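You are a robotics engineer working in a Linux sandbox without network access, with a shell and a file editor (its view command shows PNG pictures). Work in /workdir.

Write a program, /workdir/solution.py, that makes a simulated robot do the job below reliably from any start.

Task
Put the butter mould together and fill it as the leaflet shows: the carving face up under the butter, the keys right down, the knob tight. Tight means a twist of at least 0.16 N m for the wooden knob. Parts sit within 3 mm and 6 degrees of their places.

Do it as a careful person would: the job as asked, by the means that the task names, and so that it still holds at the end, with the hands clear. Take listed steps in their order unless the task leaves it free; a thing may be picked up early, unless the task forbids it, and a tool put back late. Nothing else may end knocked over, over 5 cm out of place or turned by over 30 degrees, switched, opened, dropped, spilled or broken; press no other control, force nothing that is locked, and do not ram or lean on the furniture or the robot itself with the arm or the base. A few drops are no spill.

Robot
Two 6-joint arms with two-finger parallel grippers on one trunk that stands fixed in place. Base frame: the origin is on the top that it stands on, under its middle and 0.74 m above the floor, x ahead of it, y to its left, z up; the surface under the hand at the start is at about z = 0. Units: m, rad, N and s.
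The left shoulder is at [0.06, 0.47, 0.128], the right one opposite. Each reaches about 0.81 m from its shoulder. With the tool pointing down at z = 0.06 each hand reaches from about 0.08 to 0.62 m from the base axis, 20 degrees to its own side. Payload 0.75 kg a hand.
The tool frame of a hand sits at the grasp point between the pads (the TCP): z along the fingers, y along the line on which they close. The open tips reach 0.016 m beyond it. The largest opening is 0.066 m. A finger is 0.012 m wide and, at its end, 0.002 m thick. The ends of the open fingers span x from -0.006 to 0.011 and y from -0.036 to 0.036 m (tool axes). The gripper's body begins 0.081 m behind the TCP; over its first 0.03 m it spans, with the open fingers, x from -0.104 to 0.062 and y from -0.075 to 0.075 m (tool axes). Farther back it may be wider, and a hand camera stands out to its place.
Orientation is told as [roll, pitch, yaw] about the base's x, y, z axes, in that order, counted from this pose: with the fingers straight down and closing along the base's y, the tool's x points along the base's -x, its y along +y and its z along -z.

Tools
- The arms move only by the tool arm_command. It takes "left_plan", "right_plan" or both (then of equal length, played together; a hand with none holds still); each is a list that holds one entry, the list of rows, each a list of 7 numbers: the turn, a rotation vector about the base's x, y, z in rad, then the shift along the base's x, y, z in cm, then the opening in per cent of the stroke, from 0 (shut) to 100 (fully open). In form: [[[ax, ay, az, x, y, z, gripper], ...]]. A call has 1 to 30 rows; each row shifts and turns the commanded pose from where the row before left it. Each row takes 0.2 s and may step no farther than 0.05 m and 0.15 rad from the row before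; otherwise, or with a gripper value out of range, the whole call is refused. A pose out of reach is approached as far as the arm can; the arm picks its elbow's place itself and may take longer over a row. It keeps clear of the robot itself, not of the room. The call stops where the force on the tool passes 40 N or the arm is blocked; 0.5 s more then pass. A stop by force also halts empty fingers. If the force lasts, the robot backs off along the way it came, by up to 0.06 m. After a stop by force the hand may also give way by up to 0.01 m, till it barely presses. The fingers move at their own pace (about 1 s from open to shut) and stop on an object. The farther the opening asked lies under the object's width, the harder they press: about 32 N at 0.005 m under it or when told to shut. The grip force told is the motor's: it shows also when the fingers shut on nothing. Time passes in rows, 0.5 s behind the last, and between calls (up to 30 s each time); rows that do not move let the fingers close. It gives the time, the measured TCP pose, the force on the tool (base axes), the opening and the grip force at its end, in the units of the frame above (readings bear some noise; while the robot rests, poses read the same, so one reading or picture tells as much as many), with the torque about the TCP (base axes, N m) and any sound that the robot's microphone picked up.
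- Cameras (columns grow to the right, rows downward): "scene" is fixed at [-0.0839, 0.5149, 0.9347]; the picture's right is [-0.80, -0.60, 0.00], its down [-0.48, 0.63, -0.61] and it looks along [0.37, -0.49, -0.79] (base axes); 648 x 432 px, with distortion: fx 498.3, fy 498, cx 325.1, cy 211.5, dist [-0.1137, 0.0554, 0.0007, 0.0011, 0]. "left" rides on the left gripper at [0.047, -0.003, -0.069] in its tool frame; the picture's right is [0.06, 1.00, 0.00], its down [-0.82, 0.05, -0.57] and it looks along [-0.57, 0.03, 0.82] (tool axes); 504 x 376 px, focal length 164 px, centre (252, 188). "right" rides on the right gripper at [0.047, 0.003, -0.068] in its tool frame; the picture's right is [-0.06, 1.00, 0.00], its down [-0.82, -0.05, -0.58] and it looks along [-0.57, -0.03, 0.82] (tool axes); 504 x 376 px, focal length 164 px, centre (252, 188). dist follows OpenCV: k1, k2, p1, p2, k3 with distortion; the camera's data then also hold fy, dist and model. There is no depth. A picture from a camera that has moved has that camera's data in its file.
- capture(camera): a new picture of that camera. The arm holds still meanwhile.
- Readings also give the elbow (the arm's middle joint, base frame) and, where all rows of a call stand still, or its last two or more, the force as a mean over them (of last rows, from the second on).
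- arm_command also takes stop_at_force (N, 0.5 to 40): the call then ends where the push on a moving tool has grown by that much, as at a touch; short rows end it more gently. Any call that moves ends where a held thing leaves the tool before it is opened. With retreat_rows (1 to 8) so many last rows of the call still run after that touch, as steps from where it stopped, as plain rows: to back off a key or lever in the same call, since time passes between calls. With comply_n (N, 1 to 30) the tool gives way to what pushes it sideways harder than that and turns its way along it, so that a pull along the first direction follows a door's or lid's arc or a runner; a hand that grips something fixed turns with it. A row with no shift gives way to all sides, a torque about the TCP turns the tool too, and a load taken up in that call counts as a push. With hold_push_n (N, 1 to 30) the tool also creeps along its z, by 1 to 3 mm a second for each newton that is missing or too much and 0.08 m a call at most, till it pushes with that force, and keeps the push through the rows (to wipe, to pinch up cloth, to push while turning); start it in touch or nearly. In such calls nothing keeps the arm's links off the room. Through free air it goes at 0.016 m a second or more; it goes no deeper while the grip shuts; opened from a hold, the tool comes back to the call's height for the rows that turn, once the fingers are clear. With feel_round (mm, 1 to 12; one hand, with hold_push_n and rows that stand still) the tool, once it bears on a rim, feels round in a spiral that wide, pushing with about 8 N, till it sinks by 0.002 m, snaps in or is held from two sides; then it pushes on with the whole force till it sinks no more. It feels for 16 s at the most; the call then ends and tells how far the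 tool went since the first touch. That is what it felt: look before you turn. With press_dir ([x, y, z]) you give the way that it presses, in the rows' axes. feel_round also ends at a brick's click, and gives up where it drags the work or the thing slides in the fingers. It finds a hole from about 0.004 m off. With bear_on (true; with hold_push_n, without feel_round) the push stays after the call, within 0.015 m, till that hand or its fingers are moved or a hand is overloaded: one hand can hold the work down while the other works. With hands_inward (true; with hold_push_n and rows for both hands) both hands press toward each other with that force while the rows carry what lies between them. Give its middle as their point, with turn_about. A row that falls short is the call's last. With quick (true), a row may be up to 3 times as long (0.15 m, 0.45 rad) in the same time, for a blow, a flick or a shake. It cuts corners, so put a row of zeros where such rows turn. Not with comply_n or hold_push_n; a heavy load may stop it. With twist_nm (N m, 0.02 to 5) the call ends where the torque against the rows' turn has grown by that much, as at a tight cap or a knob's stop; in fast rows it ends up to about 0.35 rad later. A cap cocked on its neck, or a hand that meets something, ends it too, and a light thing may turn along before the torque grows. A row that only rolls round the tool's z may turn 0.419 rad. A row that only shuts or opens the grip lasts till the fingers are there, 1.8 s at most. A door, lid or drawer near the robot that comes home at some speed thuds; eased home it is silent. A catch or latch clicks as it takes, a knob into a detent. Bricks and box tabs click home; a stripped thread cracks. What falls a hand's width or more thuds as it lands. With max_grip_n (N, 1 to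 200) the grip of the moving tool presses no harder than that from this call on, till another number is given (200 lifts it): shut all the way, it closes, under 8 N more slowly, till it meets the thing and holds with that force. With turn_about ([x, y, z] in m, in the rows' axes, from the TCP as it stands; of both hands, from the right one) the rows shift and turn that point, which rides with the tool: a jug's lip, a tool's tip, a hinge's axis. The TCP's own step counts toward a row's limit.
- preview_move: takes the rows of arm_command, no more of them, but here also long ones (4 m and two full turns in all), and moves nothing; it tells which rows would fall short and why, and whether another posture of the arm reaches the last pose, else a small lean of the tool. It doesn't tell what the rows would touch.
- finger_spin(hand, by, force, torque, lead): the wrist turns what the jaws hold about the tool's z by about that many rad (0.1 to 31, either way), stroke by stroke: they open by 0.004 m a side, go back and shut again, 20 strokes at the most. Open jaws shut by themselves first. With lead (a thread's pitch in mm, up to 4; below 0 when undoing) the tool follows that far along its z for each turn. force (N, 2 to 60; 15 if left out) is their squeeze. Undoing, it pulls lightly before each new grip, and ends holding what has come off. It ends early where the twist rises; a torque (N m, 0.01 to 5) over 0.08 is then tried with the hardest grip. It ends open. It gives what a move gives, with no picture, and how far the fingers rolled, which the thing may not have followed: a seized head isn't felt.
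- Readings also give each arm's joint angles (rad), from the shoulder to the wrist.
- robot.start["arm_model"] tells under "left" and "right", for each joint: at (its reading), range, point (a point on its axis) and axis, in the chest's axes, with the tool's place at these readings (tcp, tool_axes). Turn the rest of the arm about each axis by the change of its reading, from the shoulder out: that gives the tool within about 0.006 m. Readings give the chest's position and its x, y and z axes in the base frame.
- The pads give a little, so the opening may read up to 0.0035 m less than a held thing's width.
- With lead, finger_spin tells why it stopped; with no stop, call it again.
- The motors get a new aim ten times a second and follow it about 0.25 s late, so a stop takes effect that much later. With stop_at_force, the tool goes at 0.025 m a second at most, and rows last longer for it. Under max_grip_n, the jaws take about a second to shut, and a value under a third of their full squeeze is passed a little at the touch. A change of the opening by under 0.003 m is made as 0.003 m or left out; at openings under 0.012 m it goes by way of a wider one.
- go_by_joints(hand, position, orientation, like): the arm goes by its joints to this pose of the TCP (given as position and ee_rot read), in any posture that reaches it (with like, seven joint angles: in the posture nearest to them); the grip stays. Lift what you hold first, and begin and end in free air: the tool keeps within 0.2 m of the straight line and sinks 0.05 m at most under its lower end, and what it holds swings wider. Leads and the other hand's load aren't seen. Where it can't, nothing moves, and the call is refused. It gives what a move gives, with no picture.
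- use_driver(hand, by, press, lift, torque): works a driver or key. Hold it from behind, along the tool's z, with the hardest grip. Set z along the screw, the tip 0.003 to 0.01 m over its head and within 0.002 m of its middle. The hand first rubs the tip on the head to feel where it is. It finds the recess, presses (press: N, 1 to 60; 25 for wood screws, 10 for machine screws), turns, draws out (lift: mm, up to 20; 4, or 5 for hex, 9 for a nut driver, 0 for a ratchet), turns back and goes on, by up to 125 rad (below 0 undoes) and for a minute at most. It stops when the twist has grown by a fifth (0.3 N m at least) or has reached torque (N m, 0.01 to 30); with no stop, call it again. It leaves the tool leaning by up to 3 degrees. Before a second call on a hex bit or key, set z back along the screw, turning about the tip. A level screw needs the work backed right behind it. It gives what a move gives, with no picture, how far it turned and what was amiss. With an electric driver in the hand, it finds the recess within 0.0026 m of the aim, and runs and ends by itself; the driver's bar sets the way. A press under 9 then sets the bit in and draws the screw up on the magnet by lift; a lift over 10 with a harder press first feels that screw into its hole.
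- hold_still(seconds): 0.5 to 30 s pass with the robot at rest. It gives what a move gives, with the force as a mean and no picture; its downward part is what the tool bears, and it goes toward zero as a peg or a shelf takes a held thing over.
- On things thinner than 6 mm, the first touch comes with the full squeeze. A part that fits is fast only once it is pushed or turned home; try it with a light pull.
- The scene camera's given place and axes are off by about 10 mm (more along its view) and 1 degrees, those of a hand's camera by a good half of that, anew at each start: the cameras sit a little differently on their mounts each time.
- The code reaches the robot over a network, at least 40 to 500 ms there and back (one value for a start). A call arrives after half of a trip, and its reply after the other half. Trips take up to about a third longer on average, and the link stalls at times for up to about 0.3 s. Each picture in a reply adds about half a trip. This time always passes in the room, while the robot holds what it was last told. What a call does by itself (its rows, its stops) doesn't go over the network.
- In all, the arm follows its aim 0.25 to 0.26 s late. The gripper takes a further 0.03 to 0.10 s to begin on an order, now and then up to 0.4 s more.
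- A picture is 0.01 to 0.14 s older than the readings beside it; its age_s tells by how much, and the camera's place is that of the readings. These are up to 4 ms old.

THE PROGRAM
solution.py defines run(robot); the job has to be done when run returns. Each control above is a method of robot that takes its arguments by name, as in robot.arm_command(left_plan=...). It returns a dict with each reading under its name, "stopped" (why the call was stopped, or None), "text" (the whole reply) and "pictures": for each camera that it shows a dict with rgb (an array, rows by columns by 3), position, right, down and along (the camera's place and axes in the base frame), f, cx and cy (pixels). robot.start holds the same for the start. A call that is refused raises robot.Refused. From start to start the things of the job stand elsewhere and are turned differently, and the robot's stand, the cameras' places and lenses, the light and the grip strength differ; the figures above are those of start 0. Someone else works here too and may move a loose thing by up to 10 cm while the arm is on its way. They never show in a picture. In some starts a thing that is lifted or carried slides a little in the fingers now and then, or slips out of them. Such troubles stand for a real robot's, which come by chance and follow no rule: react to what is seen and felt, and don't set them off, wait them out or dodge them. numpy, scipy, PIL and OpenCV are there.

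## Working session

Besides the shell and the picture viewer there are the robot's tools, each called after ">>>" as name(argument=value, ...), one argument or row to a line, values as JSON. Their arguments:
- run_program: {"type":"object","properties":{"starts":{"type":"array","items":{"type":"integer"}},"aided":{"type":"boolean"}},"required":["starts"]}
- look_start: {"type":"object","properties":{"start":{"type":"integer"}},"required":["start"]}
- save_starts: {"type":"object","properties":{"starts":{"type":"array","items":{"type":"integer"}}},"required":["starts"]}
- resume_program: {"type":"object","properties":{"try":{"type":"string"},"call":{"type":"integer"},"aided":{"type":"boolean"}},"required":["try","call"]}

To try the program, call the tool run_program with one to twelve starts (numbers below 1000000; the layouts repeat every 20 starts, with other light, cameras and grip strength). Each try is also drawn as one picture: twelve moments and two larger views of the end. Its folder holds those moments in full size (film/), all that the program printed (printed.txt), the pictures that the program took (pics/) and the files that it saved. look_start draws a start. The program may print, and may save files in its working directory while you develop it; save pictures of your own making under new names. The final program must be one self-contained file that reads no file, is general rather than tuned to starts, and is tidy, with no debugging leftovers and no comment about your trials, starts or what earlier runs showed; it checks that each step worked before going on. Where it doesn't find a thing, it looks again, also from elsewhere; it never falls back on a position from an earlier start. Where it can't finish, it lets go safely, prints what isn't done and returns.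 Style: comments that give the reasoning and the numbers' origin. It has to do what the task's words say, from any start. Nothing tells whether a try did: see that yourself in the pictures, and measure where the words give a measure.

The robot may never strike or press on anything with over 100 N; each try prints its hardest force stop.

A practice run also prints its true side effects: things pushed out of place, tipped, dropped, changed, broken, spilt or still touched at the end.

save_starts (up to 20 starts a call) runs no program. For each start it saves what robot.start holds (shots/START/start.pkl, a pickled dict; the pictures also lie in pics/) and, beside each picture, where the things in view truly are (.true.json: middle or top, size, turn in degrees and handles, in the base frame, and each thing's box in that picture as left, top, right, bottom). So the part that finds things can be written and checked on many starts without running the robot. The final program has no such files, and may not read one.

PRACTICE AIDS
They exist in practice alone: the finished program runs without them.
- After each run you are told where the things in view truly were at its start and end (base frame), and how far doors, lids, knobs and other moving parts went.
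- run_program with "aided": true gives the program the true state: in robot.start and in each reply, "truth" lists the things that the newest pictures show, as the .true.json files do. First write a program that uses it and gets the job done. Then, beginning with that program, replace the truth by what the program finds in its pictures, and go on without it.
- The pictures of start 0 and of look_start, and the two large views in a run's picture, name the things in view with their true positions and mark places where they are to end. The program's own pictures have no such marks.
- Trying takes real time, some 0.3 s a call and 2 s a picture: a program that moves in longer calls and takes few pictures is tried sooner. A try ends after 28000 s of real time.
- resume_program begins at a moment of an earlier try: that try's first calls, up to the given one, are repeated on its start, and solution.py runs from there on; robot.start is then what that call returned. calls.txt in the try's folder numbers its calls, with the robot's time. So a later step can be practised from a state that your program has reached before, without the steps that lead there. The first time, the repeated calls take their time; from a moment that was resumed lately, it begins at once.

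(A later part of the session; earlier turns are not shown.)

View /workdir/pics/sheet1.png

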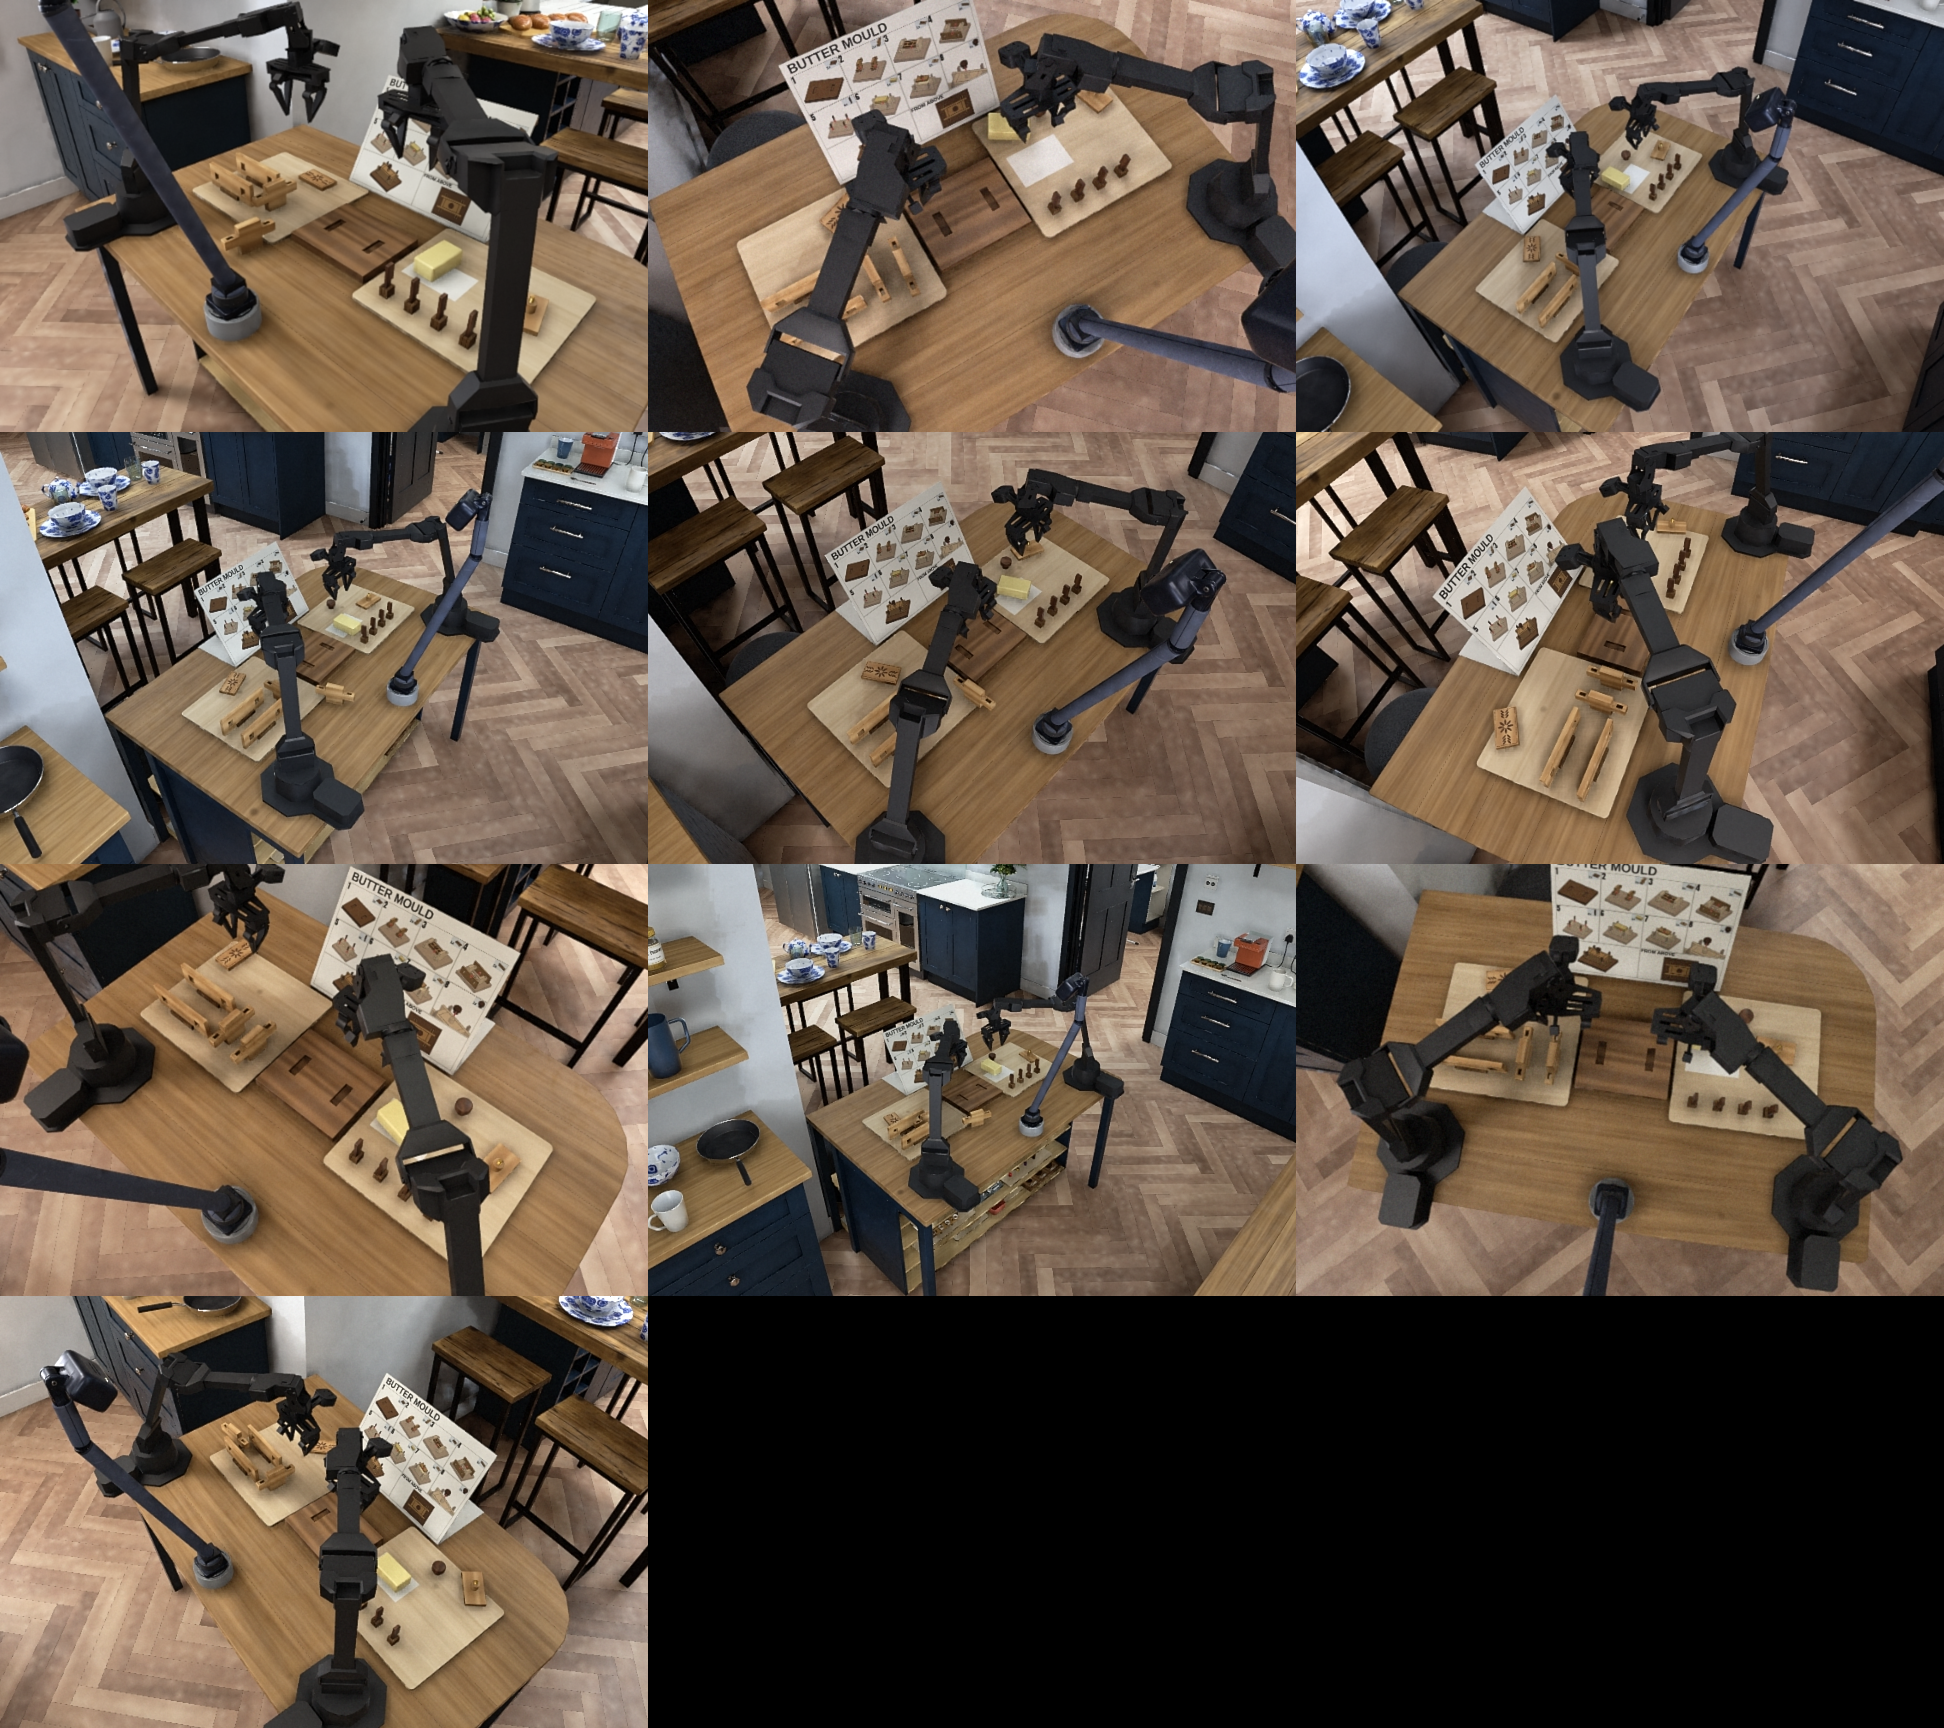

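>>> look_start(
  start=18,
)

```text
t: 0.0
left_position: [0.3304, 0.1288, 0.2463]
left_ee_rot: [0.013, 0.009, 0.0]
left_contact_force: [0.8, 0.5, 0.2]
left_wrist_torque: [-0.07, -0.01, 0.03]
left_grip_width: 0.0661
left_grasp_force: 0.0
left_joint angles: [0.901, 0.288, 0.0, 1.124, 0.0, 1.745, 0.899]
left_elbow: [0.1479, 0.359, 0.3988]
right_position: [0.3364, -0.1112, 0.2158]
right_ee_rot: [-0.012, 0.009, 0.002]
right_contact_force: [-0.4, 0.0, 0.2]
right_wrist_torque: [0.02, -0.03, -0.02]
right_grip_width: 0.0661
right_grasp_force: 0.1
right_joint angles: [0.915, 0.342, 0.0, 1.145, 0.0, 1.669, 0.913]
right_elbow: [0.156, -0.3461, 0.3909]
chest position: [-0.0001, 0.0, 0.128]
chest axes: [[1.0, 0.0, 0.0], [0.0, 1.0, 0.0], [0.0, 0.0, 1.0]]
pictures: runs/002_start18/pics/000_scene.png, runs/002_start18/pics/000_right.png, runs/002_start18/pics/000_left.png
```

```bash
cd /workdir; cat > solution.py <<'EOF'
import numpy as np, pickle
from scipy.spatial.transform import Rotation as Rot
from PIL import Image
R0=np.diag([-1.,1,-1])
def rot_of(e): return Rot.from_euler('xyz',e).as_matrix()
class Arm:
    def __init__(s,robot,name):
        s.r=robot;s.n=name;s.last=robot.start
        s.p=np.array(s.last[name+'_position']);s.R=rot_of(s.last[name+'_ee_rot']);s.g=100
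    def move(s,p,R,g=None,step=0.04,**k):
        p=np.array(p,float)
        if g is not None:s.g=g
        rv=Rot.from_matrix(R@s.R.T).as_rotvec();d=p-s.p
        n=int(max(1,np.ceil(np.linalg.norm(d)/step),np.ceil(np.linalg.norm(rv)/0.14)))
        rows=[[*(rv/n),*(d/n*100),s.g]]*n
        s.last=s.r.arm_command(**{s.n+'_plan':[[list(map(float,r)) for r in rows]]},**k)
        s.p=p;s.R=R
        print(s.n,'cmd',p,'got',s.last[s.n+'_position'],s.last[s.n+'_ee_rot'],s.last['stopped'],list(s.last.get('pictures',{})))
        return s.last
def run(robot):
    print([m for m in dir(robot) if not m.startswith('_')])
    L=Arm(robot,'left');Rr=Arm(robot,'right')
    y0=0.015
    r=Rr.move([0.3,-0.3,0.25],np.eye(3))
    print(r['text']); print(r.keys())
    i=0
    for z,x in ((0.2,0.52),(0.13,0.48),(0.07,0.46)):
        for y in (0.15,0.05,-0.05,-0.12):
            L.move([x,y0+y,z+0.04],rot_of([0,-0.35,0]))
            c=robot.capture(camera='left')
            if i==0: print(c['text'],c.keys())
            i+=1
EOF
```

```text
(no output)
```

View /workdir/runs/002_start18/pics/000_scene.png

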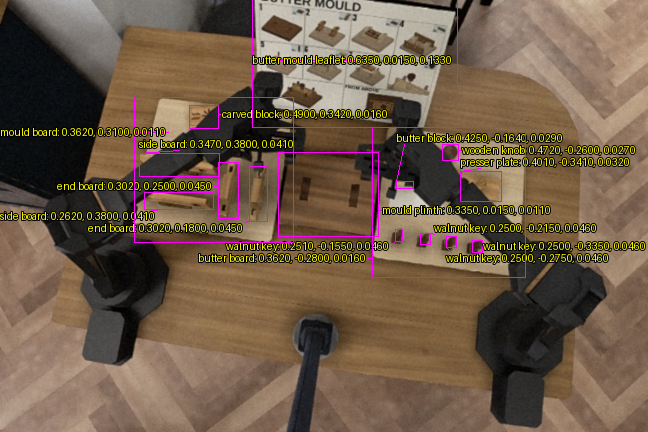

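>>> run_program(
  starts=[18],
  aided=true,
)

```text
start 18: the program ran to its end; ended at 19 s after 25 calls; force stops 0; side effects: none; picture: runs/003_start18/film.png
truly, at the start (base frame, m): mould plinth middle [0.335, 0.015, 0.011], turned -90.0 degrees; end board middle [0.302, 0.25, 0.045], turned -90.0 degrees; side board middle [0.262, 0.38, 0.041], turned -90.0 degrees; end board middle [0.302, 0.18, 0.045], turned -90.0 degrees; side board middle [0.347, 0.38, 0.041], turned -90.0 degrees; walnut key middle [0.251, -0.155, 0.046], turned -90.0 degrees; walnut key middle [0.25, -0.215, 0.046], turned -90.0 degrees; walnut key middle [0.25, -0.275, 0.046], turned -90.0 degrees; walnut key middle [0.25, -0.335, 0.046], turned -90.0 degrees; carved block middle [0.49, 0.342, 0.016], turned 102.0 degrees; butter block middle [0.425, -0.164, 0.029], turned -2.0 degrees; presser plate middle [0.401, -0.341, 0.032], turned -94.0 degrees; wooden knob middle [0.472, -0.26, 0.027], turned -90.0 degrees; butter board middle [0.362, -0.28, 0.016], turned -90.0 degrees; mould board middle [0.362, 0.31, 0.011], turned -90.0 degrees; butter mould leaflet middle [0.635, 0.015, 0.133], turned -90.0 degrees
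truly, at the end (base frame, m): mould plinth middle [0.335, 0.015, 0.011], turned -90.0 degrees; end board middle [0.302, 0.25, 0.045], turned -90.0 degrees; side board middle [0.262, 0.38, 0.041], turned -90.0 degrees; end board middle [0.302, 0.18, 0.045], turned -90.0 degrees; side board middle [0.347, 0.38, 0.041], turned -90.0 degrees; walnut key middle [0.251, -0.155, 0.046], turned -90.0 degrees; walnut key middle [0.25, -0.215, 0.046], turned -90.0 degrees; walnut key middle [0.25, -0.275, 0.046], turned -90.0 degrees; walnut key middle [0.25, -0.335, 0.046], turned -90.0 degrees; carved block middle [0.49, 0.342, 0.016], turned 102.0 degrees; butter block middle [0.425, -0.164, 0.029], turned -2.0 degrees; presser plate middle [0.401, -0.341, 0.032], turned -94.0 degrees; wooden knob middle [0.472, -0.26, 0.027], turned -90.0 degrees; butter mould leaflet middle [0.635, 0.015, 0.133], turned -90.0 degrees; mould board middle [0.362, 0.31, 0.011], turned -90.0 degrees; butter board middle [0.362, -0.28, 0.016], turned -90.0 degrees
start']
right cmd [ 0.3  -0.3   0.25] got [0.3044, -0.2966, 0.2513] [0.002, 0.003, -0.004] None []
t: 1.6
left_position: [0.3303, 0.1289, 0.2463]
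left_ee_rot: [0.014, 0.009, -0.001]
left_contact_force: [-1.0, 1.3, -2.1]
left_wrist_torque: [-0.14, -0.12, -0.01]
left_grip_width: 0.0661
left_grasp_force: 0.0
left_joint angles: [0.901, 0.288, 0.0, 1.124, 0.0, 1.747, 0.899]
left_elbow: [0.148, 0.3581, 0.3989]
right_position: [0.3044, -0.2966, 0.2513]
right_ee_rot: [0.002, 0.003, -0.004]
right_contact_force: [5.1, 4.1, 3.2]
right_wrist_torque: [0.1, -0.22, -0.02]
right_grip_width: 0.0661
right_grasp_force: 0.1
right_joint angles: [0.614, -0.194, 0.0, 1.707, 0.003, 1.632, 0.618]
right_elbow: [0.06, -0.47, 0.434]
right joints allow a turn about the tool's z of: [2.443, -3.665]
chest position: [-0.0001, 0.0, 0.128]
chest axes: [[1.0, 0.0, 0.0], [0.0, 1.0, 0.0], [0.0, 0.0, 1.0]]
dict_keys(['stopped', 'text', 't', 'left_position', 'left_ee_rot', 'left_contact_force', 'left_wrist_torque', 'left_grip_width', 'left_grasp_force', 'left_joint angles', 'left_elbow', 'right_position', 'right_ee_rot', 'right_contact_force', 'right_wrist_torque', 'right_grip_width', 'right_grasp_force', 'right_joint angles', 'right_elbow', "right joints allow a turn about the tool's z of", 'chest position', 'chest axes', 'truth', 'pictures'])
left cmd [0.52  0.165 0.24 ] got [0.5177, 0.1658, 0.2389] [-0.002, -0.335, -0.007] None []
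taken dict_keys(['stopped', 'text', 'taken', 'truth', 'pictures'])
left cmd [0.52  0.065 0.24 ] got [0.5219, 0.1192, 0.2382] [-0.004, -0.344, -0.009] None []
left cmd [ 0.52  -0.035  0.24 ] got [0.522, 0.1183, 0.2387] [-0.007, -0.347, -0.009] None []
left cmd [ 0.52  -0.105  0.24 ] got [0.5213, 0.1167, 0.2372] [-0.005, -0.344, -0.011] None []
left cmd [0.48  0.165 0.17 ] got [0.4817, 0.3831, 0.1608] [-0.007, -0.328, -0.005] None []
left cmd [0.48  0.065 0.17 ] got [0.4767, 0.2867, 0.1695] [-0.012, -0.346, -0.002] None []
left cmd [ 0.48  -0.035  0.17 ] got [0.4777, 0.1875, 0.1679] [-0.009, -0.347, -0.005] None []
left cmd [ 0.48  -0.105  0.17 ] got [0.4777, 0.1187, 0.1688] [-0.007, -0.346, -0.007] None []
left cmd [0.46  0.165 0.11 ] got [0.46, 0.385, 0.1033] [-0.007, -0.33, -0.007] None []
left cmd [0.46  0.065 0.11 ] got [0.4568, 0.2894, 0.1081] [-0.012, -0.347, -0.002] None []
left cmd [ 0.46  -0.035  0.11 ] got [0.4565, 0.1908, 0.1069] [-0.009, -0.348, -0.003] None []
left cmd [ 0.46  -0.105  0.11 ] got [0.4568, 0.1203, 0.1056] [-0.007, -0.348, -0.005] None []
```

```bash
cd /workdir; ls runs/003_start18 runs/003_start18/*/; cat runs/003_start18/calls.txt | head; head -3 runs/003_start18/printed.txt
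```

```text
runs/003_start18:
calls.txt
film
film.png
pics
printed.txt
solution.py

runs/003_start18/film/:
00_0s.png
01_0s.png
02_5s.png
03_5s.png
04_5s.png
05_11s.png
06_11s.png
07_17s.png
08_17s.png
09_17s.png
10_19s.png
11_19s.png

runs/003_start18/pics/:
000_left.json
000_left.png
000_right.json
000_right.png
000_scene.json
000_scene.png
003_left.json
003_left.png
005_left.json
005_left.png
008_left.json
008_left.png
010_left.json
010_left.png
012_left.json
012_left.png
014_left.json
014_left.png
017_left.json
017_left.png
019_left.json
019_left.png
021_left.json
021_left.png
023_left.json
023_left.png
026_left.json
026_left.png
028_left.json
028_left.png
1 1.6 s arm_command
2 3.1 s arm_command
3 3.2 s capture
4 4.3 s arm_command
5 4.4 s capture
6 5.2 s arm_command
7 5.3 s capture
8 6.1 s arm_command
9 6.2 s capture
10 8.7 s arm_command
['Refused', 'start']
right cmd [ 0.3  -0.3   0.25] got [0.3044, -0.2966, 0.2513] [0.002, 0.003, -0.004] None []
t: 1.6
```

View /workdir/runs/003_start18/film.png

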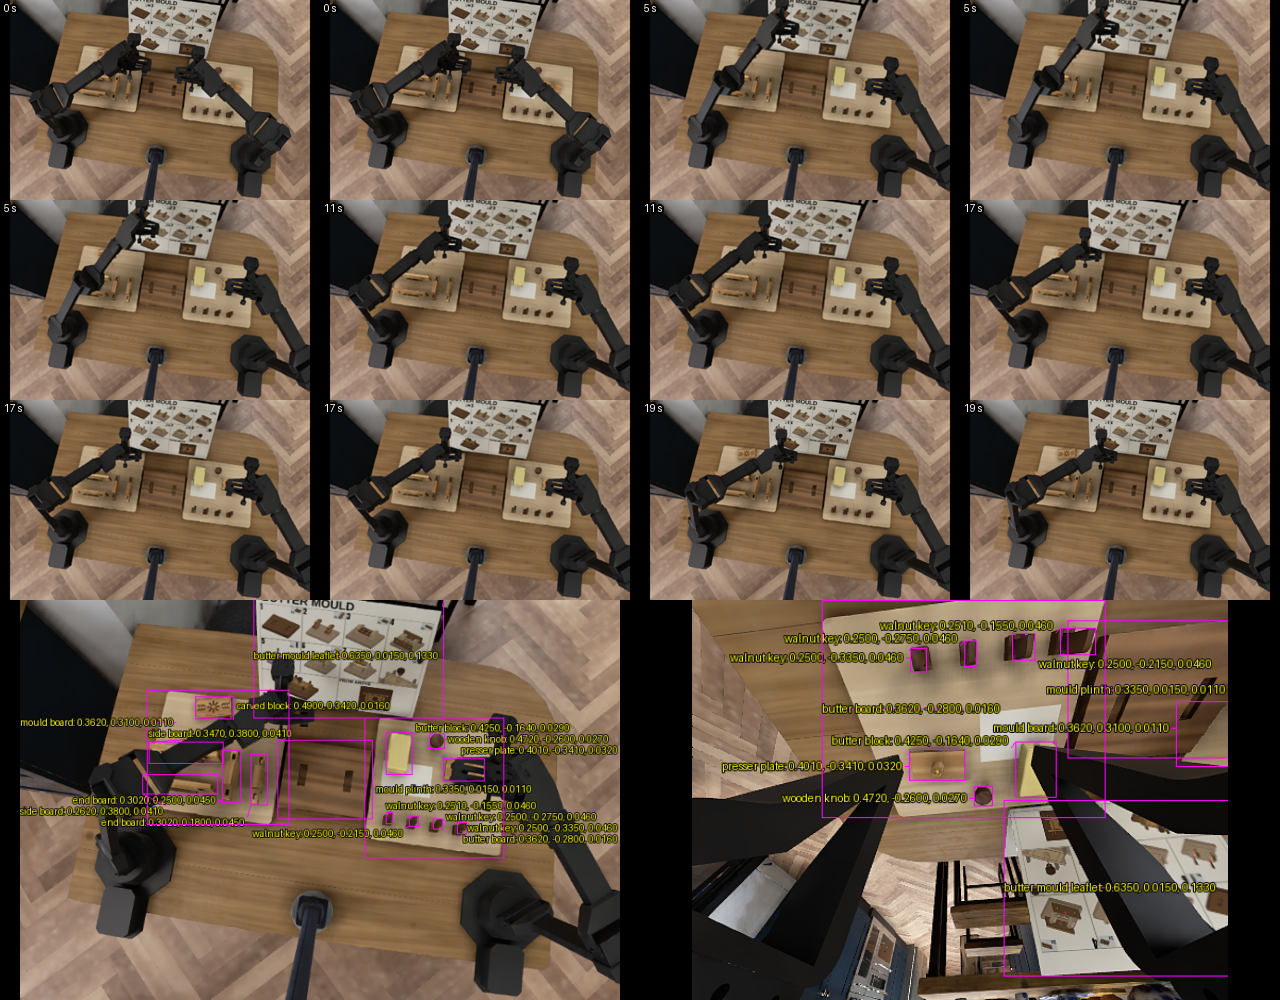

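```bash
cd /workdir; python3 -c "
from PIL import Image
im=Image.new('RGB',(1008*2,752*2))
for i,n in enumerate(['003','005','019','028']):
    im.paste(Image.open(f'runs/003_start18/pics/{n}_left.png').rotate(180).resize((1008,752),Image.LANCZOS),((i%2)*1008,(i//2)*752))
im.save('pics/a.png')
"
```

```text
(no output)
```

View /workdir/pics/a.png

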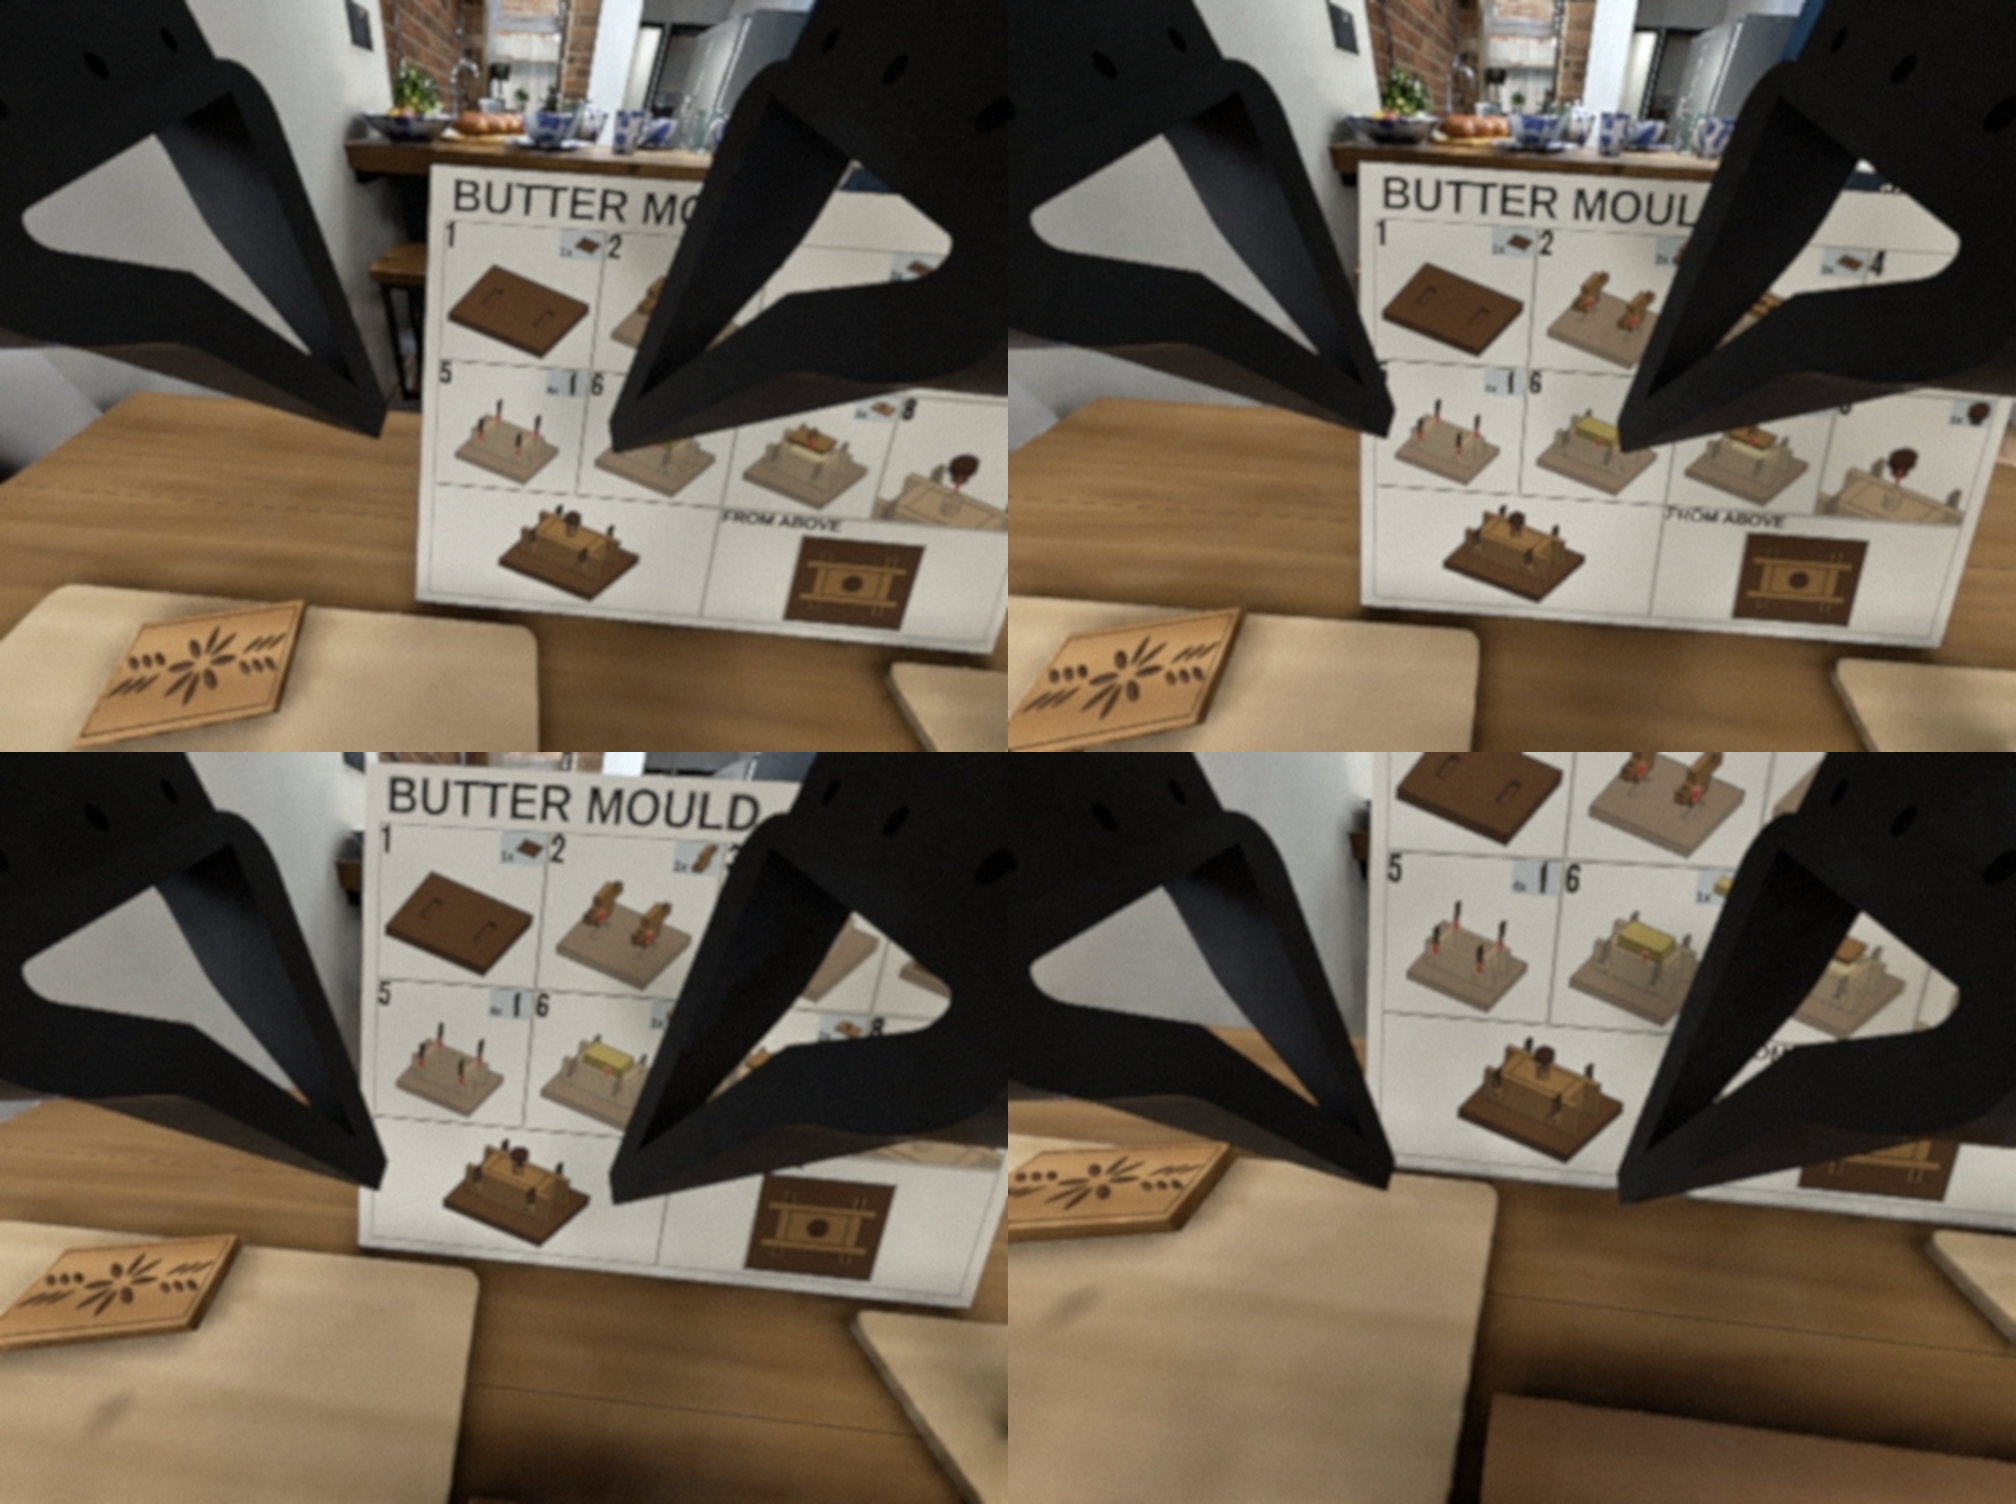

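```bash
cd /workdir; mkdir -p dev; cat > dev/base0.py <<'EOF'
import numpy as np, pickle, os
from scipy.spatial.transform import Rotation as Rot
R0=np.diag([-1.,1,-1])
def rot_of(e): return Rot.from_euler('xyz',e).as_matrix()
def rv(v): return Rot.from_rotvec(v).as_matrix()
LOG=[]
class Arm:
    def __init__(s,robot,name):
        s.r=robot;s.n=name;s.last=robot.start
        s.p=np.array(s.last[name+'_position']);s.R=rot_of(s.last[name+'_ee_rot']);s.g=100
    def move(s,p,R,g=None,step=0.04,extra=0,**k):
        p=np.array(p,float)
        if g is not None:s.g=g
        v=Rot.from_matrix(R@s.R.T).as_rotvec();d=p-s.p
        n=int(max(1,np.ceil(np.linalg.norm(d)/step),np.ceil(np.linalg.norm(v)/0.14)))
        rows=[[*(v/n),*(d/n*100),s.g]]*n+[[0,0,0,0,0,0,s.g]]*extra
        for i in range(0,len(rows),30):
            s.last=s.r.arm_command(**{s.n+'_plan':[[list(map(float,r)) for r in rows[i:i+30]]]},**k)
        s.p=p;s.R=R
        got=np.array(s.last[s.n+'_position']);gR=rot_of(s.last[s.n+'_ee_rot'])
        print(s.n,'cmd',p.round(4),'err',((got-p)*1000).round(1),np.degrees(Rot.from_matrix(gR@R.T).as_rotvec()).round(2),s.last[s.n+'_contact_force'],s.last['stopped'])
        if np.linalg.norm(got-p)>0.02:
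            print('  short',s.last['text'][:300].replace('\n','|'));s.p=got;s.R=gR
        return s.last
    def shot(s,tag=''):
        c=s.r.capture(camera=s.n)
        LOG.append(dict(tag=tag,hand=s.n,pic=c['pictures'][s.n],truth=c.get('truth'),read={k:v for k,v in s.last.items() if k not in('pictures','truth')},cmd=(s.p.copy(),s.R.copy())))
        return c
def save(robot): pickle.dump(dict(log=LOG,start=robot.start),open('log.pkl','wb'))
EOF
cat dev/base0.py > solution.py; cat >> solution.py <<'EOF'
def run(robot):
    print(os.getcwd())
    L=Arm(robot,'left');Rr=Arm(robot,'right')
    y0=0.015
    Rr.move([0.3,-0.3,0.25],np.eye(3))
    for A,sg in ((L,1),(Rr,-1)):
        A.move([0.45,y0+sg*0.15,0.25],rot_of([0,-0.7,0]))
        for z in (0.24,0.165,0.09):
            x=0.538+z*0.466-0.045
            for y in (0.15,0.05):
                A.move([x,y0+sg*y,z],rot_of([0,-0.7,0]))
                A.shot('leaf')
        A.move([0.45,y0+sg*0.15,0.2],rot_of([0,-0.3,0]))
        A.move([0.3,sg*0.35,0.2],rot_of([0,0,0]))
    # parts
    for p,e in (([0.302,0.215,0.12],[0,0,0]),([0.25,0.215,0.12],[0,0,0]),([0.36,0.215,0.12],[0,0,0]),
                ([0.302,0.12,0.12],[0,0,1.57]),([0.302,0.08,0.10],[0,0,1.57]),([0.302,0.05,0.07],[0,0,1.57]),([0.335,0.07,0.07],[0,0,0]),([0.335,0.07,0.14],[0,0,0]),
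                ([0.3,0.38,0.14],[0,0,0]),([0.3,0.38,0.11],[0,0,0]),([0.22,0.38,0.11],[0,0,0]),([0.44,0.38,0.12],[0,0,0]),([0.49,0.342,0.08],[0,0,0]),([0.49,0.342,0.14],[0,0,0]),
                ([0.42,0.38,0.14],[0,0,-1.5]),([0.41,0.38,0.12],[0,0,-2.6]),([0.3,0.38,0.14],[0,0,-1.5]),([0.3,0.3,0.14],[0,0,-1.5]),([0.3,0.25,0.14],[0,0,-1.5]),([0.3,0.35,0.2],[0,0,0])):
        L.move(p,rot_of(e));L.shot('part')
    for p,e in (([0.25,-0.215,0.12],[0,0,0]),([0.29,-0.215,0.11],[0,0,0]),([0.21,-0.215,0.11],[0,0,0]),([0.25,-0.3,0.11],[0,0,1.57]),([0.25,-0.36,0.11],[0,0,1.57]),([0.25,-0.37,0.06],[0,0,1.57]),([0.25,-0.37,0.12],[0,0,1.57]),
                ([0.401,-0.341,0.12],[0,0,0]),([0.401,-0.341,0.08],[0,0,0]),([0.36,-0.341,0.06],[0,0,0]),([0.36,-0.341,0.09],[0,0,0]),([0.472,-0.26,0.08],[0,0,0]),([0.44,-0.26,0.045],[0,0,0]),([0.44,-0.26,0.1],[0,0,0]),([0.425,-0.164,0.09],[0,0,0]),([0.335,-0.04,0.09],[0,0,0]),([0.335,-0.04,0.06],[0,0,1.57])):
        Rr.move(p,rot_of(e));Rr.shot('part')
    save(robot)
EOF
```

```text
(no output)
```

>>> run_program(
  starts=[18],
  aided=true,
)

```text
start 18: the program ran to its end; ended at 91 s after 105 calls; force stops 0; side effects: none; picture: runs/004_start18/film.png
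truly, at the start (base frame, m): mould plinth middle [0.335, 0.015, 0.011], turned -90.0 degrees; end board middle [0.302, 0.25, 0.045], turned -90.0 degrees; side board middle [0.262, 0.38, 0.041], turned -90.0 degrees; end board middle [0.302, 0.18, 0.045], turned -90.0 degrees; side board middle [0.347, 0.38, 0.041], turned -90.0 degrees; walnut key middle [0.251, -0.155, 0.046], turned -90.0 degrees; walnut key middle [0.25, -0.215, 0.046], turned -90.0 degrees; walnut key middle [0.25, -0.275, 0.046], turned -90.0 degrees; walnut key middle [0.25, -0.335, 0.046], turned -90.0 degrees; carved block middle [0.49, 0.342, 0.016], turned 102.0 degrees; butter block middle [0.425, -0.164, 0.029], turned -2.0 degrees; presser plate middle [0.401, -0.341, 0.032], turned -94.0 degrees; wooden knob middle [0.472, -0.26, 0.027], turned -90.0 degrees; butter board middle [0.362, -0.28, 0.016], turned -90.0 degrees; mould board middle [0.362, 0.31, 0.011], turned -90.0 degrees; butter mould leaflet middle [0.635, 0.015, 0.133], turned -90.0 degrees
truly, at the end (base frame, m): mould plinth middle [0.335, 0.015, 0.011], turned -90.0 degrees; end board middle [0.302, 0.25, 0.045], turned -90.0 degrees; side board middle [0.262, 0.38, 0.041], turned -90.0 degrees; end board middle [0.302, 0.18, 0.045], turned -90.0 degrees; side board middle [0.347, 0.38, 0.041], turned -90.0 degrees; walnut key middle [0.25, -0.155, 0.046], turned -90.0 degrees; walnut key middle [0.25, -0.215, 0.046], turned -90.0 degrees; walnut key middle [0.25, -0.275, 0.046], turned -90.0 degrees; carved block middle [0.49, 0.342, 0.016], turned 102.0 degrees; butter block middle [0.425, -0.164, 0.029], turned -2.0 degrees; presser plate middle [0.398, -0.342, 0.032], turned -91.0 degrees; wooden knob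 middle [0.472, -0.26, 0.027], turned -90.0 degrees; mould board middle [0.362, 0.31, 0.011], turned -90.0 degrees; butter board middle [0.362, -0.28, 0.016], turned -90.0 degrees; butter mould leaflet middle [0.635, 0.015, 0.133], turned -90.0 degrees
rr [-3.3  6.2  8.5] [-0.79  1.32  0.34] [-5.3, 3.3, -2.5] None
left cmd [0.3  0.25 0.14] err [-2.9  7.4  8.5] [-0.88  1.03  0.34] [-5.6, 4.3, -1.9] None
left cmd [0.3  0.35 0.2 ] err [-1.   0.8  4.1] [ 0.11  0.11 -0.23] [1.2, -0.5, -3.1] None
right cmd [ 0.25  -0.215  0.12 ] err [-2.9 -7.4 13.3] [ 0.51 -1.09 -0.28] [-3.0, -4.4, -1.0] None
right cmd [ 0.29  -0.215  0.11 ] err [-5.  -6.4 12.2] [ 0.28 -1.09 -0.28] [-4.8, -4.6, -0.7] None
right cmd [ 0.21  -0.215  0.11 ] err [ 0.2 -2.9 10.6] [-0.   -0.92 -0.4 ] [3.4, 6.6, 1.8] None
right cmd [ 0.25 -0.3   0.11] err [-1.6  0.7 13.1] [ 1.1   1.66 -0.56] [4.5, 4.2, 0.2] None
right cmd [ 0.25 -0.36  0.11] err [-1.7 -0.4 14.1] [ 1.21  1.89 -0.15] [5.7, 3.3, -0.7] None
right cmd [ 0.25 -0.37  0.06] err [-2.1 -0.8 19.1] [ 1.55  1.31 -0.15] [1.0, 0.2, 3.3] None
right cmd [ 0.25 -0.37  0.12] err [-5.1 -3.8  7.8] [ 0.98  2.81 -0.15] [-0.4, 1.4, -4.5] None
right cmd [ 0.401 -0.341  0.12 ] err [-6.2 -3.2 14.8] [ 0.98 -1.03  0.18] [-6.4, -1.1, -2.3] None
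right cmd [ 0.401 -0.341  0.08 ] err [-3.4 -2.4 19.6] [ 1.09 -1.32 -0.1 ] [1.6, -0.1, 4.4] None
  short t: 79.0|left_position: [0.2995, 0.3513, 0.2066]|left_ee_rot: [-0.002, -0.005, 0.0]|left_contact_force: [2.1, -1.5, -1.0]|left_wrist_torque: [-0.03, -0.03, 0.0]|left_grip_width: 0.0661|left_grasp_force: 0.2|left_joint angles: [0.461, -0.302, 0.0, 1.958, 0.0, 1.48, 0.459]|left_elbow: [0.031, 0.484, 0.
right cmd [ 0.36  -0.341  0.06 ] err [ 1.8 -0.1 -4.8] [-0.11  0.57 -0.29] [4.0, 1.0, 1.0] None
right cmd [ 0.36  -0.341  0.09 ] err [ -2.1  -1.4 -14.7] [-0.51  1.61 -0.34] [-0.5, 0.6, -3.7] None
right cmd [ 0.472 -0.26   0.08 ] err [-2.5 -2.3 -6.6] [ 0.    0.29 -0.29] [-7.3, -4.9, -1.9] None
right cmd [ 0.44  -0.26   0.045] err [  0.   -2.5 -16.8] [-0.8   1.61 -0.28] [8.7, 4.7, -1.6] None
right cmd [ 0.44 -0.26  0.1 ] err [ -2.6  -2.2 -22.8] [-0.97  1.89 -0.27] [-0.9, -0.2, -4.0] None
  short t: 84.9|left_position: [0.2995, 0.3512, 0.207]|left_ee_rot: [-0.002, -0.007, 0.0]|left_contact_force: [1.5, -1.1, -0.4]|left_wrist_torque: [-0.04, -0.04, -0.02]|left_grip_width: 0.0661|left_grasp_force: 0.0|left_joint angles: [0.461, -0.304, 0.0, 1.958, 0.0, 1.482, 0.459]|left_elbow: [0.0309, 0.4851
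right cmd [ 0.425 -0.164  0.09 ] err [ 1.8 -0.5 14.1] [ 0.4  -1.49  0.23] [-7.8, -7.2, -2.2] None
right cmd [ 0.335 -0.04   0.09 ] err [ 2.6 -0.4 13.4] [ 0.4  -1.6   0.12] [-5.9, -10.5, -2.3] None
right cmd [ 0.335 -0.04   0.06 ] err [ 3.2  1.1 17.4] [ 1.78  1.2  -0.15] [-0.5, 0.1, 3.5] None
```

```bash
cd /workdir; cut -c1-150 runs/004_start18/printed.txt | head -50; ls runs/004_start18 runs/004_start18/pics | head -30
cat > dev/sheet.py <<'EOF'
import pickle,sys,numpy as np
from PIL import Image,ImageDraw
def sheet(ims,out,cols=2,scale=2,rot=False,labels=None):
    h,w=ims[0].shape[:2];W,H=int(w*scale),int(h*scale)
    im=Image.new('RGB',(W*cols,H*((len(ims)+cols-1)//cols)))
    for i,a in enumerate(ims):
        p=Image.fromarray(np.asarray(a,np.uint8))
        if rot:p=p.rotate(180)
        p=p.resize((W,H),Image.BICUBIC)
        if labels: ImageDraw.Draw(p).text((4,4),str(labels[i]),fill=(255,255,0))
        im.paste(p,((i%cols)*W,(i//cols)*H))
    im.save(out)
if __name__=='__main__':
    d=pickle.load(open(sys.argv[1]+'/log.pkl','rb'))['log']
    idx=[int(a) for a in sys.argv[2].split(',')]
    sheet([d[i]['pic']['rgb'] for i in idx],'pics/a.png',rot=len(sys.argv)>3,labels=[f"{i} {d[i]['tag']}" for i in idx])
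EOF
python3 dev/sheet.py runs/004_start18 0,1,7,6 r
```

```text
/workdir/runs/004_start18
right cmd [ 0.3  -0.3   0.25] err [4.4 3.4 1.3] [ 0.11  0.17 -0.23] [5.1, 4.1, 3.2] None
left cmd [0.45  0.165 0.25 ] err [  1.1  -3.2 -10.8] [ 0.63  1.2  -0.69] [6.8, -8.6, 3.0] None
left cmd [0.6048 0.165  0.24  ] err [-3.2  1.6 -1. ] [-0.13  0.12 -0.68] [-11.6, 7.7, -5.1] None
left cmd [0.6048 0.065  0.24  ] err [-0.4 51.8 -4.8] [-0.09  0.52 -0.65] [-7.5, 6.6, -3.4] None
  short t: 5.9|left_position: [0.6044, 0.1168, 0.2352]|left_ee_rot: [-0.002, -0.691, -0.01]|left_contact_force: [-7.5, 6.6, -3.4]|left_wrist_torque: [
left cmd [0.5699 0.165  0.165 ] err [  0.1  -2.3 -11.3] [0.53 0.69 0.04] [9.9, -8.5, 0.6] None
left cmd [0.5699 0.065  0.165 ] err [-2.5  3.4  2.7] [ 0.   -0.52  0.11] [-10.4, 11.7, -3.0] None
left cmd [0.5349 0.165  0.09  ] err [ -3.5  -2.2 -10.4] [0.75 0.68 0.11] [7.9, -7.3, -1.9] None
left cmd [0.5349 0.065  0.09  ] err [-3.2  3.8  2.5] [-0.09 -0.63  0.15] [-7.9, 10.0, -1.3] None
left cmd [0.45  0.165 0.2  ] err [-1.2 -2.5 -5.6] [0.66 0.17 0.32] [6.0, -6.1, 0.7] None
left cmd [0.3  0.35 0.2 ] err [ 0.5 -1.9  9.2] [ 0.12 -1.03  0.4 ] [5.8, -3.9, 2.5] None
right cmd [ 0.45  -0.135  0.25 ] err [-3.4 -5.2 -1.6] [-0.    0.8   0.34] [-4.8, -6.2, -3.9] None
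right cmd [ 0.6048 -0.135   0.24  ] err [-2.7 -0.1 -0.9] [0.31 0.   0.54] [-11.9, -9.8, -5.8] None
right cmd [ 0.6048 -0.035   0.24  ] err [  0.1 -81.3 -10. ] [-0.22  1.03  0.1 ] [-3.4, -3.2, 0.1] None
  short t: 19.4|left_position: [0.2985, 0.35, 0.2084]|left_ee_rot: [0.003, -0.012, 0.009]|left_contact_force: [4.8, -2.7, 0.8]|left_wrist_torque: [-0.
right cmd [ 0.5699 -0.135   0.165 ] err [ 1.1  2.4 -5.7] [-0.31  0.4   0.54] [9.5, 7.9, 1.8] None
right cmd [ 0.5699 -0.035   0.165 ] err [-1.7 -3.3  4.7] [ 0.   -0.57  0.17] [-5.6, -5.8, -0.5] None
right cmd [ 0.5349 -0.135   0.09  ] err [-6.2 -3.  -9.3] [-1.25  0.78  0.58] [6.6, 6.9, -1.8] None
right cmd [ 0.5349 -0.035   0.09  ] err [-5.3 -5.7  8.1] [ 0.22 -0.86  0.47] [-8.3, -11.5, -1.1] None
right cmd [ 0.45  -0.135  0.2  ] err [ 3.   0.9 -2.5] [-0.22 -0.63  0.33] [8.2, 8.5, 1.7] None
right cmd [ 0.3  -0.35  0.2 ] err [ 1.7 -0.6 13.1] [ 0.57 -1.2  -0.17] [5.3, 3.1, 1.9] None
left cmd [0.302 0.215 0.12 ] err [-5.3  5.9  7.7] [ 0.29 -0.8   0.4 ] [-4.7, 5.3, -1.2] None
left cmd [0.25  0.215 0.12 ] err [-0.7  0.6  4.6] [ 0.58 -0.51  0.63] [4.4, -6.2, 1.5] None
left cmd [0.36  0.215 0.12 ] err [-7.   3.3  7.1] [ 0.   -0.92  0.52] [-6.0, 4.8, -2.5] None
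left cmd [0.302 0.12  0.12 ] err [-1.9  5.   7. ] [ 2.18 -0.11  0.34] [-3.9, 8.0, -0.9] None
left cmd [0.302 0.08  0.1  ] err [-1.7  5.1  5.9] [ 2.29 -0.11  0.51] [-5.3, 8.2, -1.6] None
left cmd [0.302 0.05  0.07 ] err [-2.   4.9  5.5] [2.58 0.01 0.46] [-4.7, 9.6, -1.2] None
left cmd [0.335 0.07  0.07 ] err [-2.   2.6 -4.5] [ 0.98 -0.4   0.52] [5.2, -8.2, -0.1] None
left cmd [0.335 0.07  0.14 ] err [ -2.3   3.  -13.5] [1.72 0.12 0.4 ] [0.0, -0.1, -5.1] None
left cmd [0.3  0.38 0.14] err [2.1 0.2 7.9] [-0.29 -0.63  0.23] [5.7, -2.6, 0.9] None
left cmd [0.3  0.38 0.11] err [-0.3  3.1 12.9] [-0.57 -1.38  0.39] [0.7, -0.3, 4.0] None
left cmd [0.22 0.38 0.11] err [ 3.8  0.8 12. ] [-0.4  -0.8   0.51] [4.5, -1.8, 0.3] None
left cmd [0.44 0.38 0.12] err [-7.6  3.3  8.8] [-0.23 -0.57  0.4 ] [-7.2, 1.9, -2.0] None
left cmd [0.49  0.342 0.08 ] err [-6.3  5.4  9.1] [-0.11 -0.11  0.29] [-8.1, 2.1, -0.8] None
left cmd [0.49  0.342 0.14 ] err [-2.6  3.  -9.5] [0.28 1.38 0.4 ] [-0.2, 0.2, -4.1] None
left cmd [0.42 0.38 0.14] err [0.1 2.  0.8] [-0.88  2.46  0.56] [8.8, -2.3, 1.6] None
left cmd [0.41 0.38 0.12] err [-0.8  3.   2.9] [0.35 3.04 0.93] [9.0, -2.0, 0.9] None
left cmd [0.3  0.38 0.14] err [1.4 2.3 8.9] [-0.96  1.42  0.16] [5.7, -2.1, 0.3] None
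left cmd [0.3  0.3  0.14] err [-3.3  6.2  8.5] [-0.79  1.32  0.34] [-5.3, 3.3, -2.5] None
left cmd [0.3  0.25 0.14] err [-2.9  7.4  8.5] [-0.88  1.03  0.34] [-5.6, 4.3, -1.9] None
left cmd [0.3  0.35 0.2 ] err [-1.   0.8  4.1] [ 0.11  0.11 -0.23] [1.2, -0.5, -3.1] None
right cmd [ 0.25  -0.215  0.12 ] err [-2.9 -7.4 13.3] [ 0.51 -1.09 -0.28] [-3.0, -4.4, -1.0] None
right cmd [ 0.29  -0.215  0.11 ] err [-5.  -6.4 12.2] [ 0.28 -1.09 -0.28] [-4.8, -4.6, -0.7] None
right cmd [ 0.21  -0.215  0.11 ] err [ 0.2 -2.9 10.6] [-0.   -0.92 -0.4 ] [3.4, 6.6, 1.8] None
right cmd [ 0.25 -0.3   0.11] err [-1.6  0.7 13.1] [ 1.1   1.66 -0.56] [4.5, 4.2, 0.2] None
right cmd [ 0.25 -0.36  0.11] err [-1.7 -0.4 14.1] [ 1.21  1.89 -0.15] [5.7, 3.3, -0.7] None
right cmd [ 0.25 -0.37  0.06] err [-2.1 -0.8 19.1] [ 1.55  1.31 -0.15] [1.0, 0.2, 3.3] None
right cmd [ 0.25 -0.37  0.12] err [-5.1 -3.8  7.8] [ 0.98  2.81 -0.15] [-0.4, 1.4, -4.5] None
right cmd [ 0.401 -0.341  0.12 ] err [-6.2 -3.2 14.8] [ 0.98 -1.03  0.18] [-6.4, -1.1, -2.3] None
runs/004_start18:
calls.txt
film
film.png
log.pkl
pics
printed.txt
solution.py

runs/004_start18/pics:
000_left.json
000_left.png
000_right.json
000_right.png
000_scene.json
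000_scene.png
004_left.json
004_left.png
007_left.json
007_left.png
009_left.json
009_left.png
011_left.json
011_left.png
013_left.json
013_left.png
016_left.json
016_left.png
022_right.json
022_right.png
```

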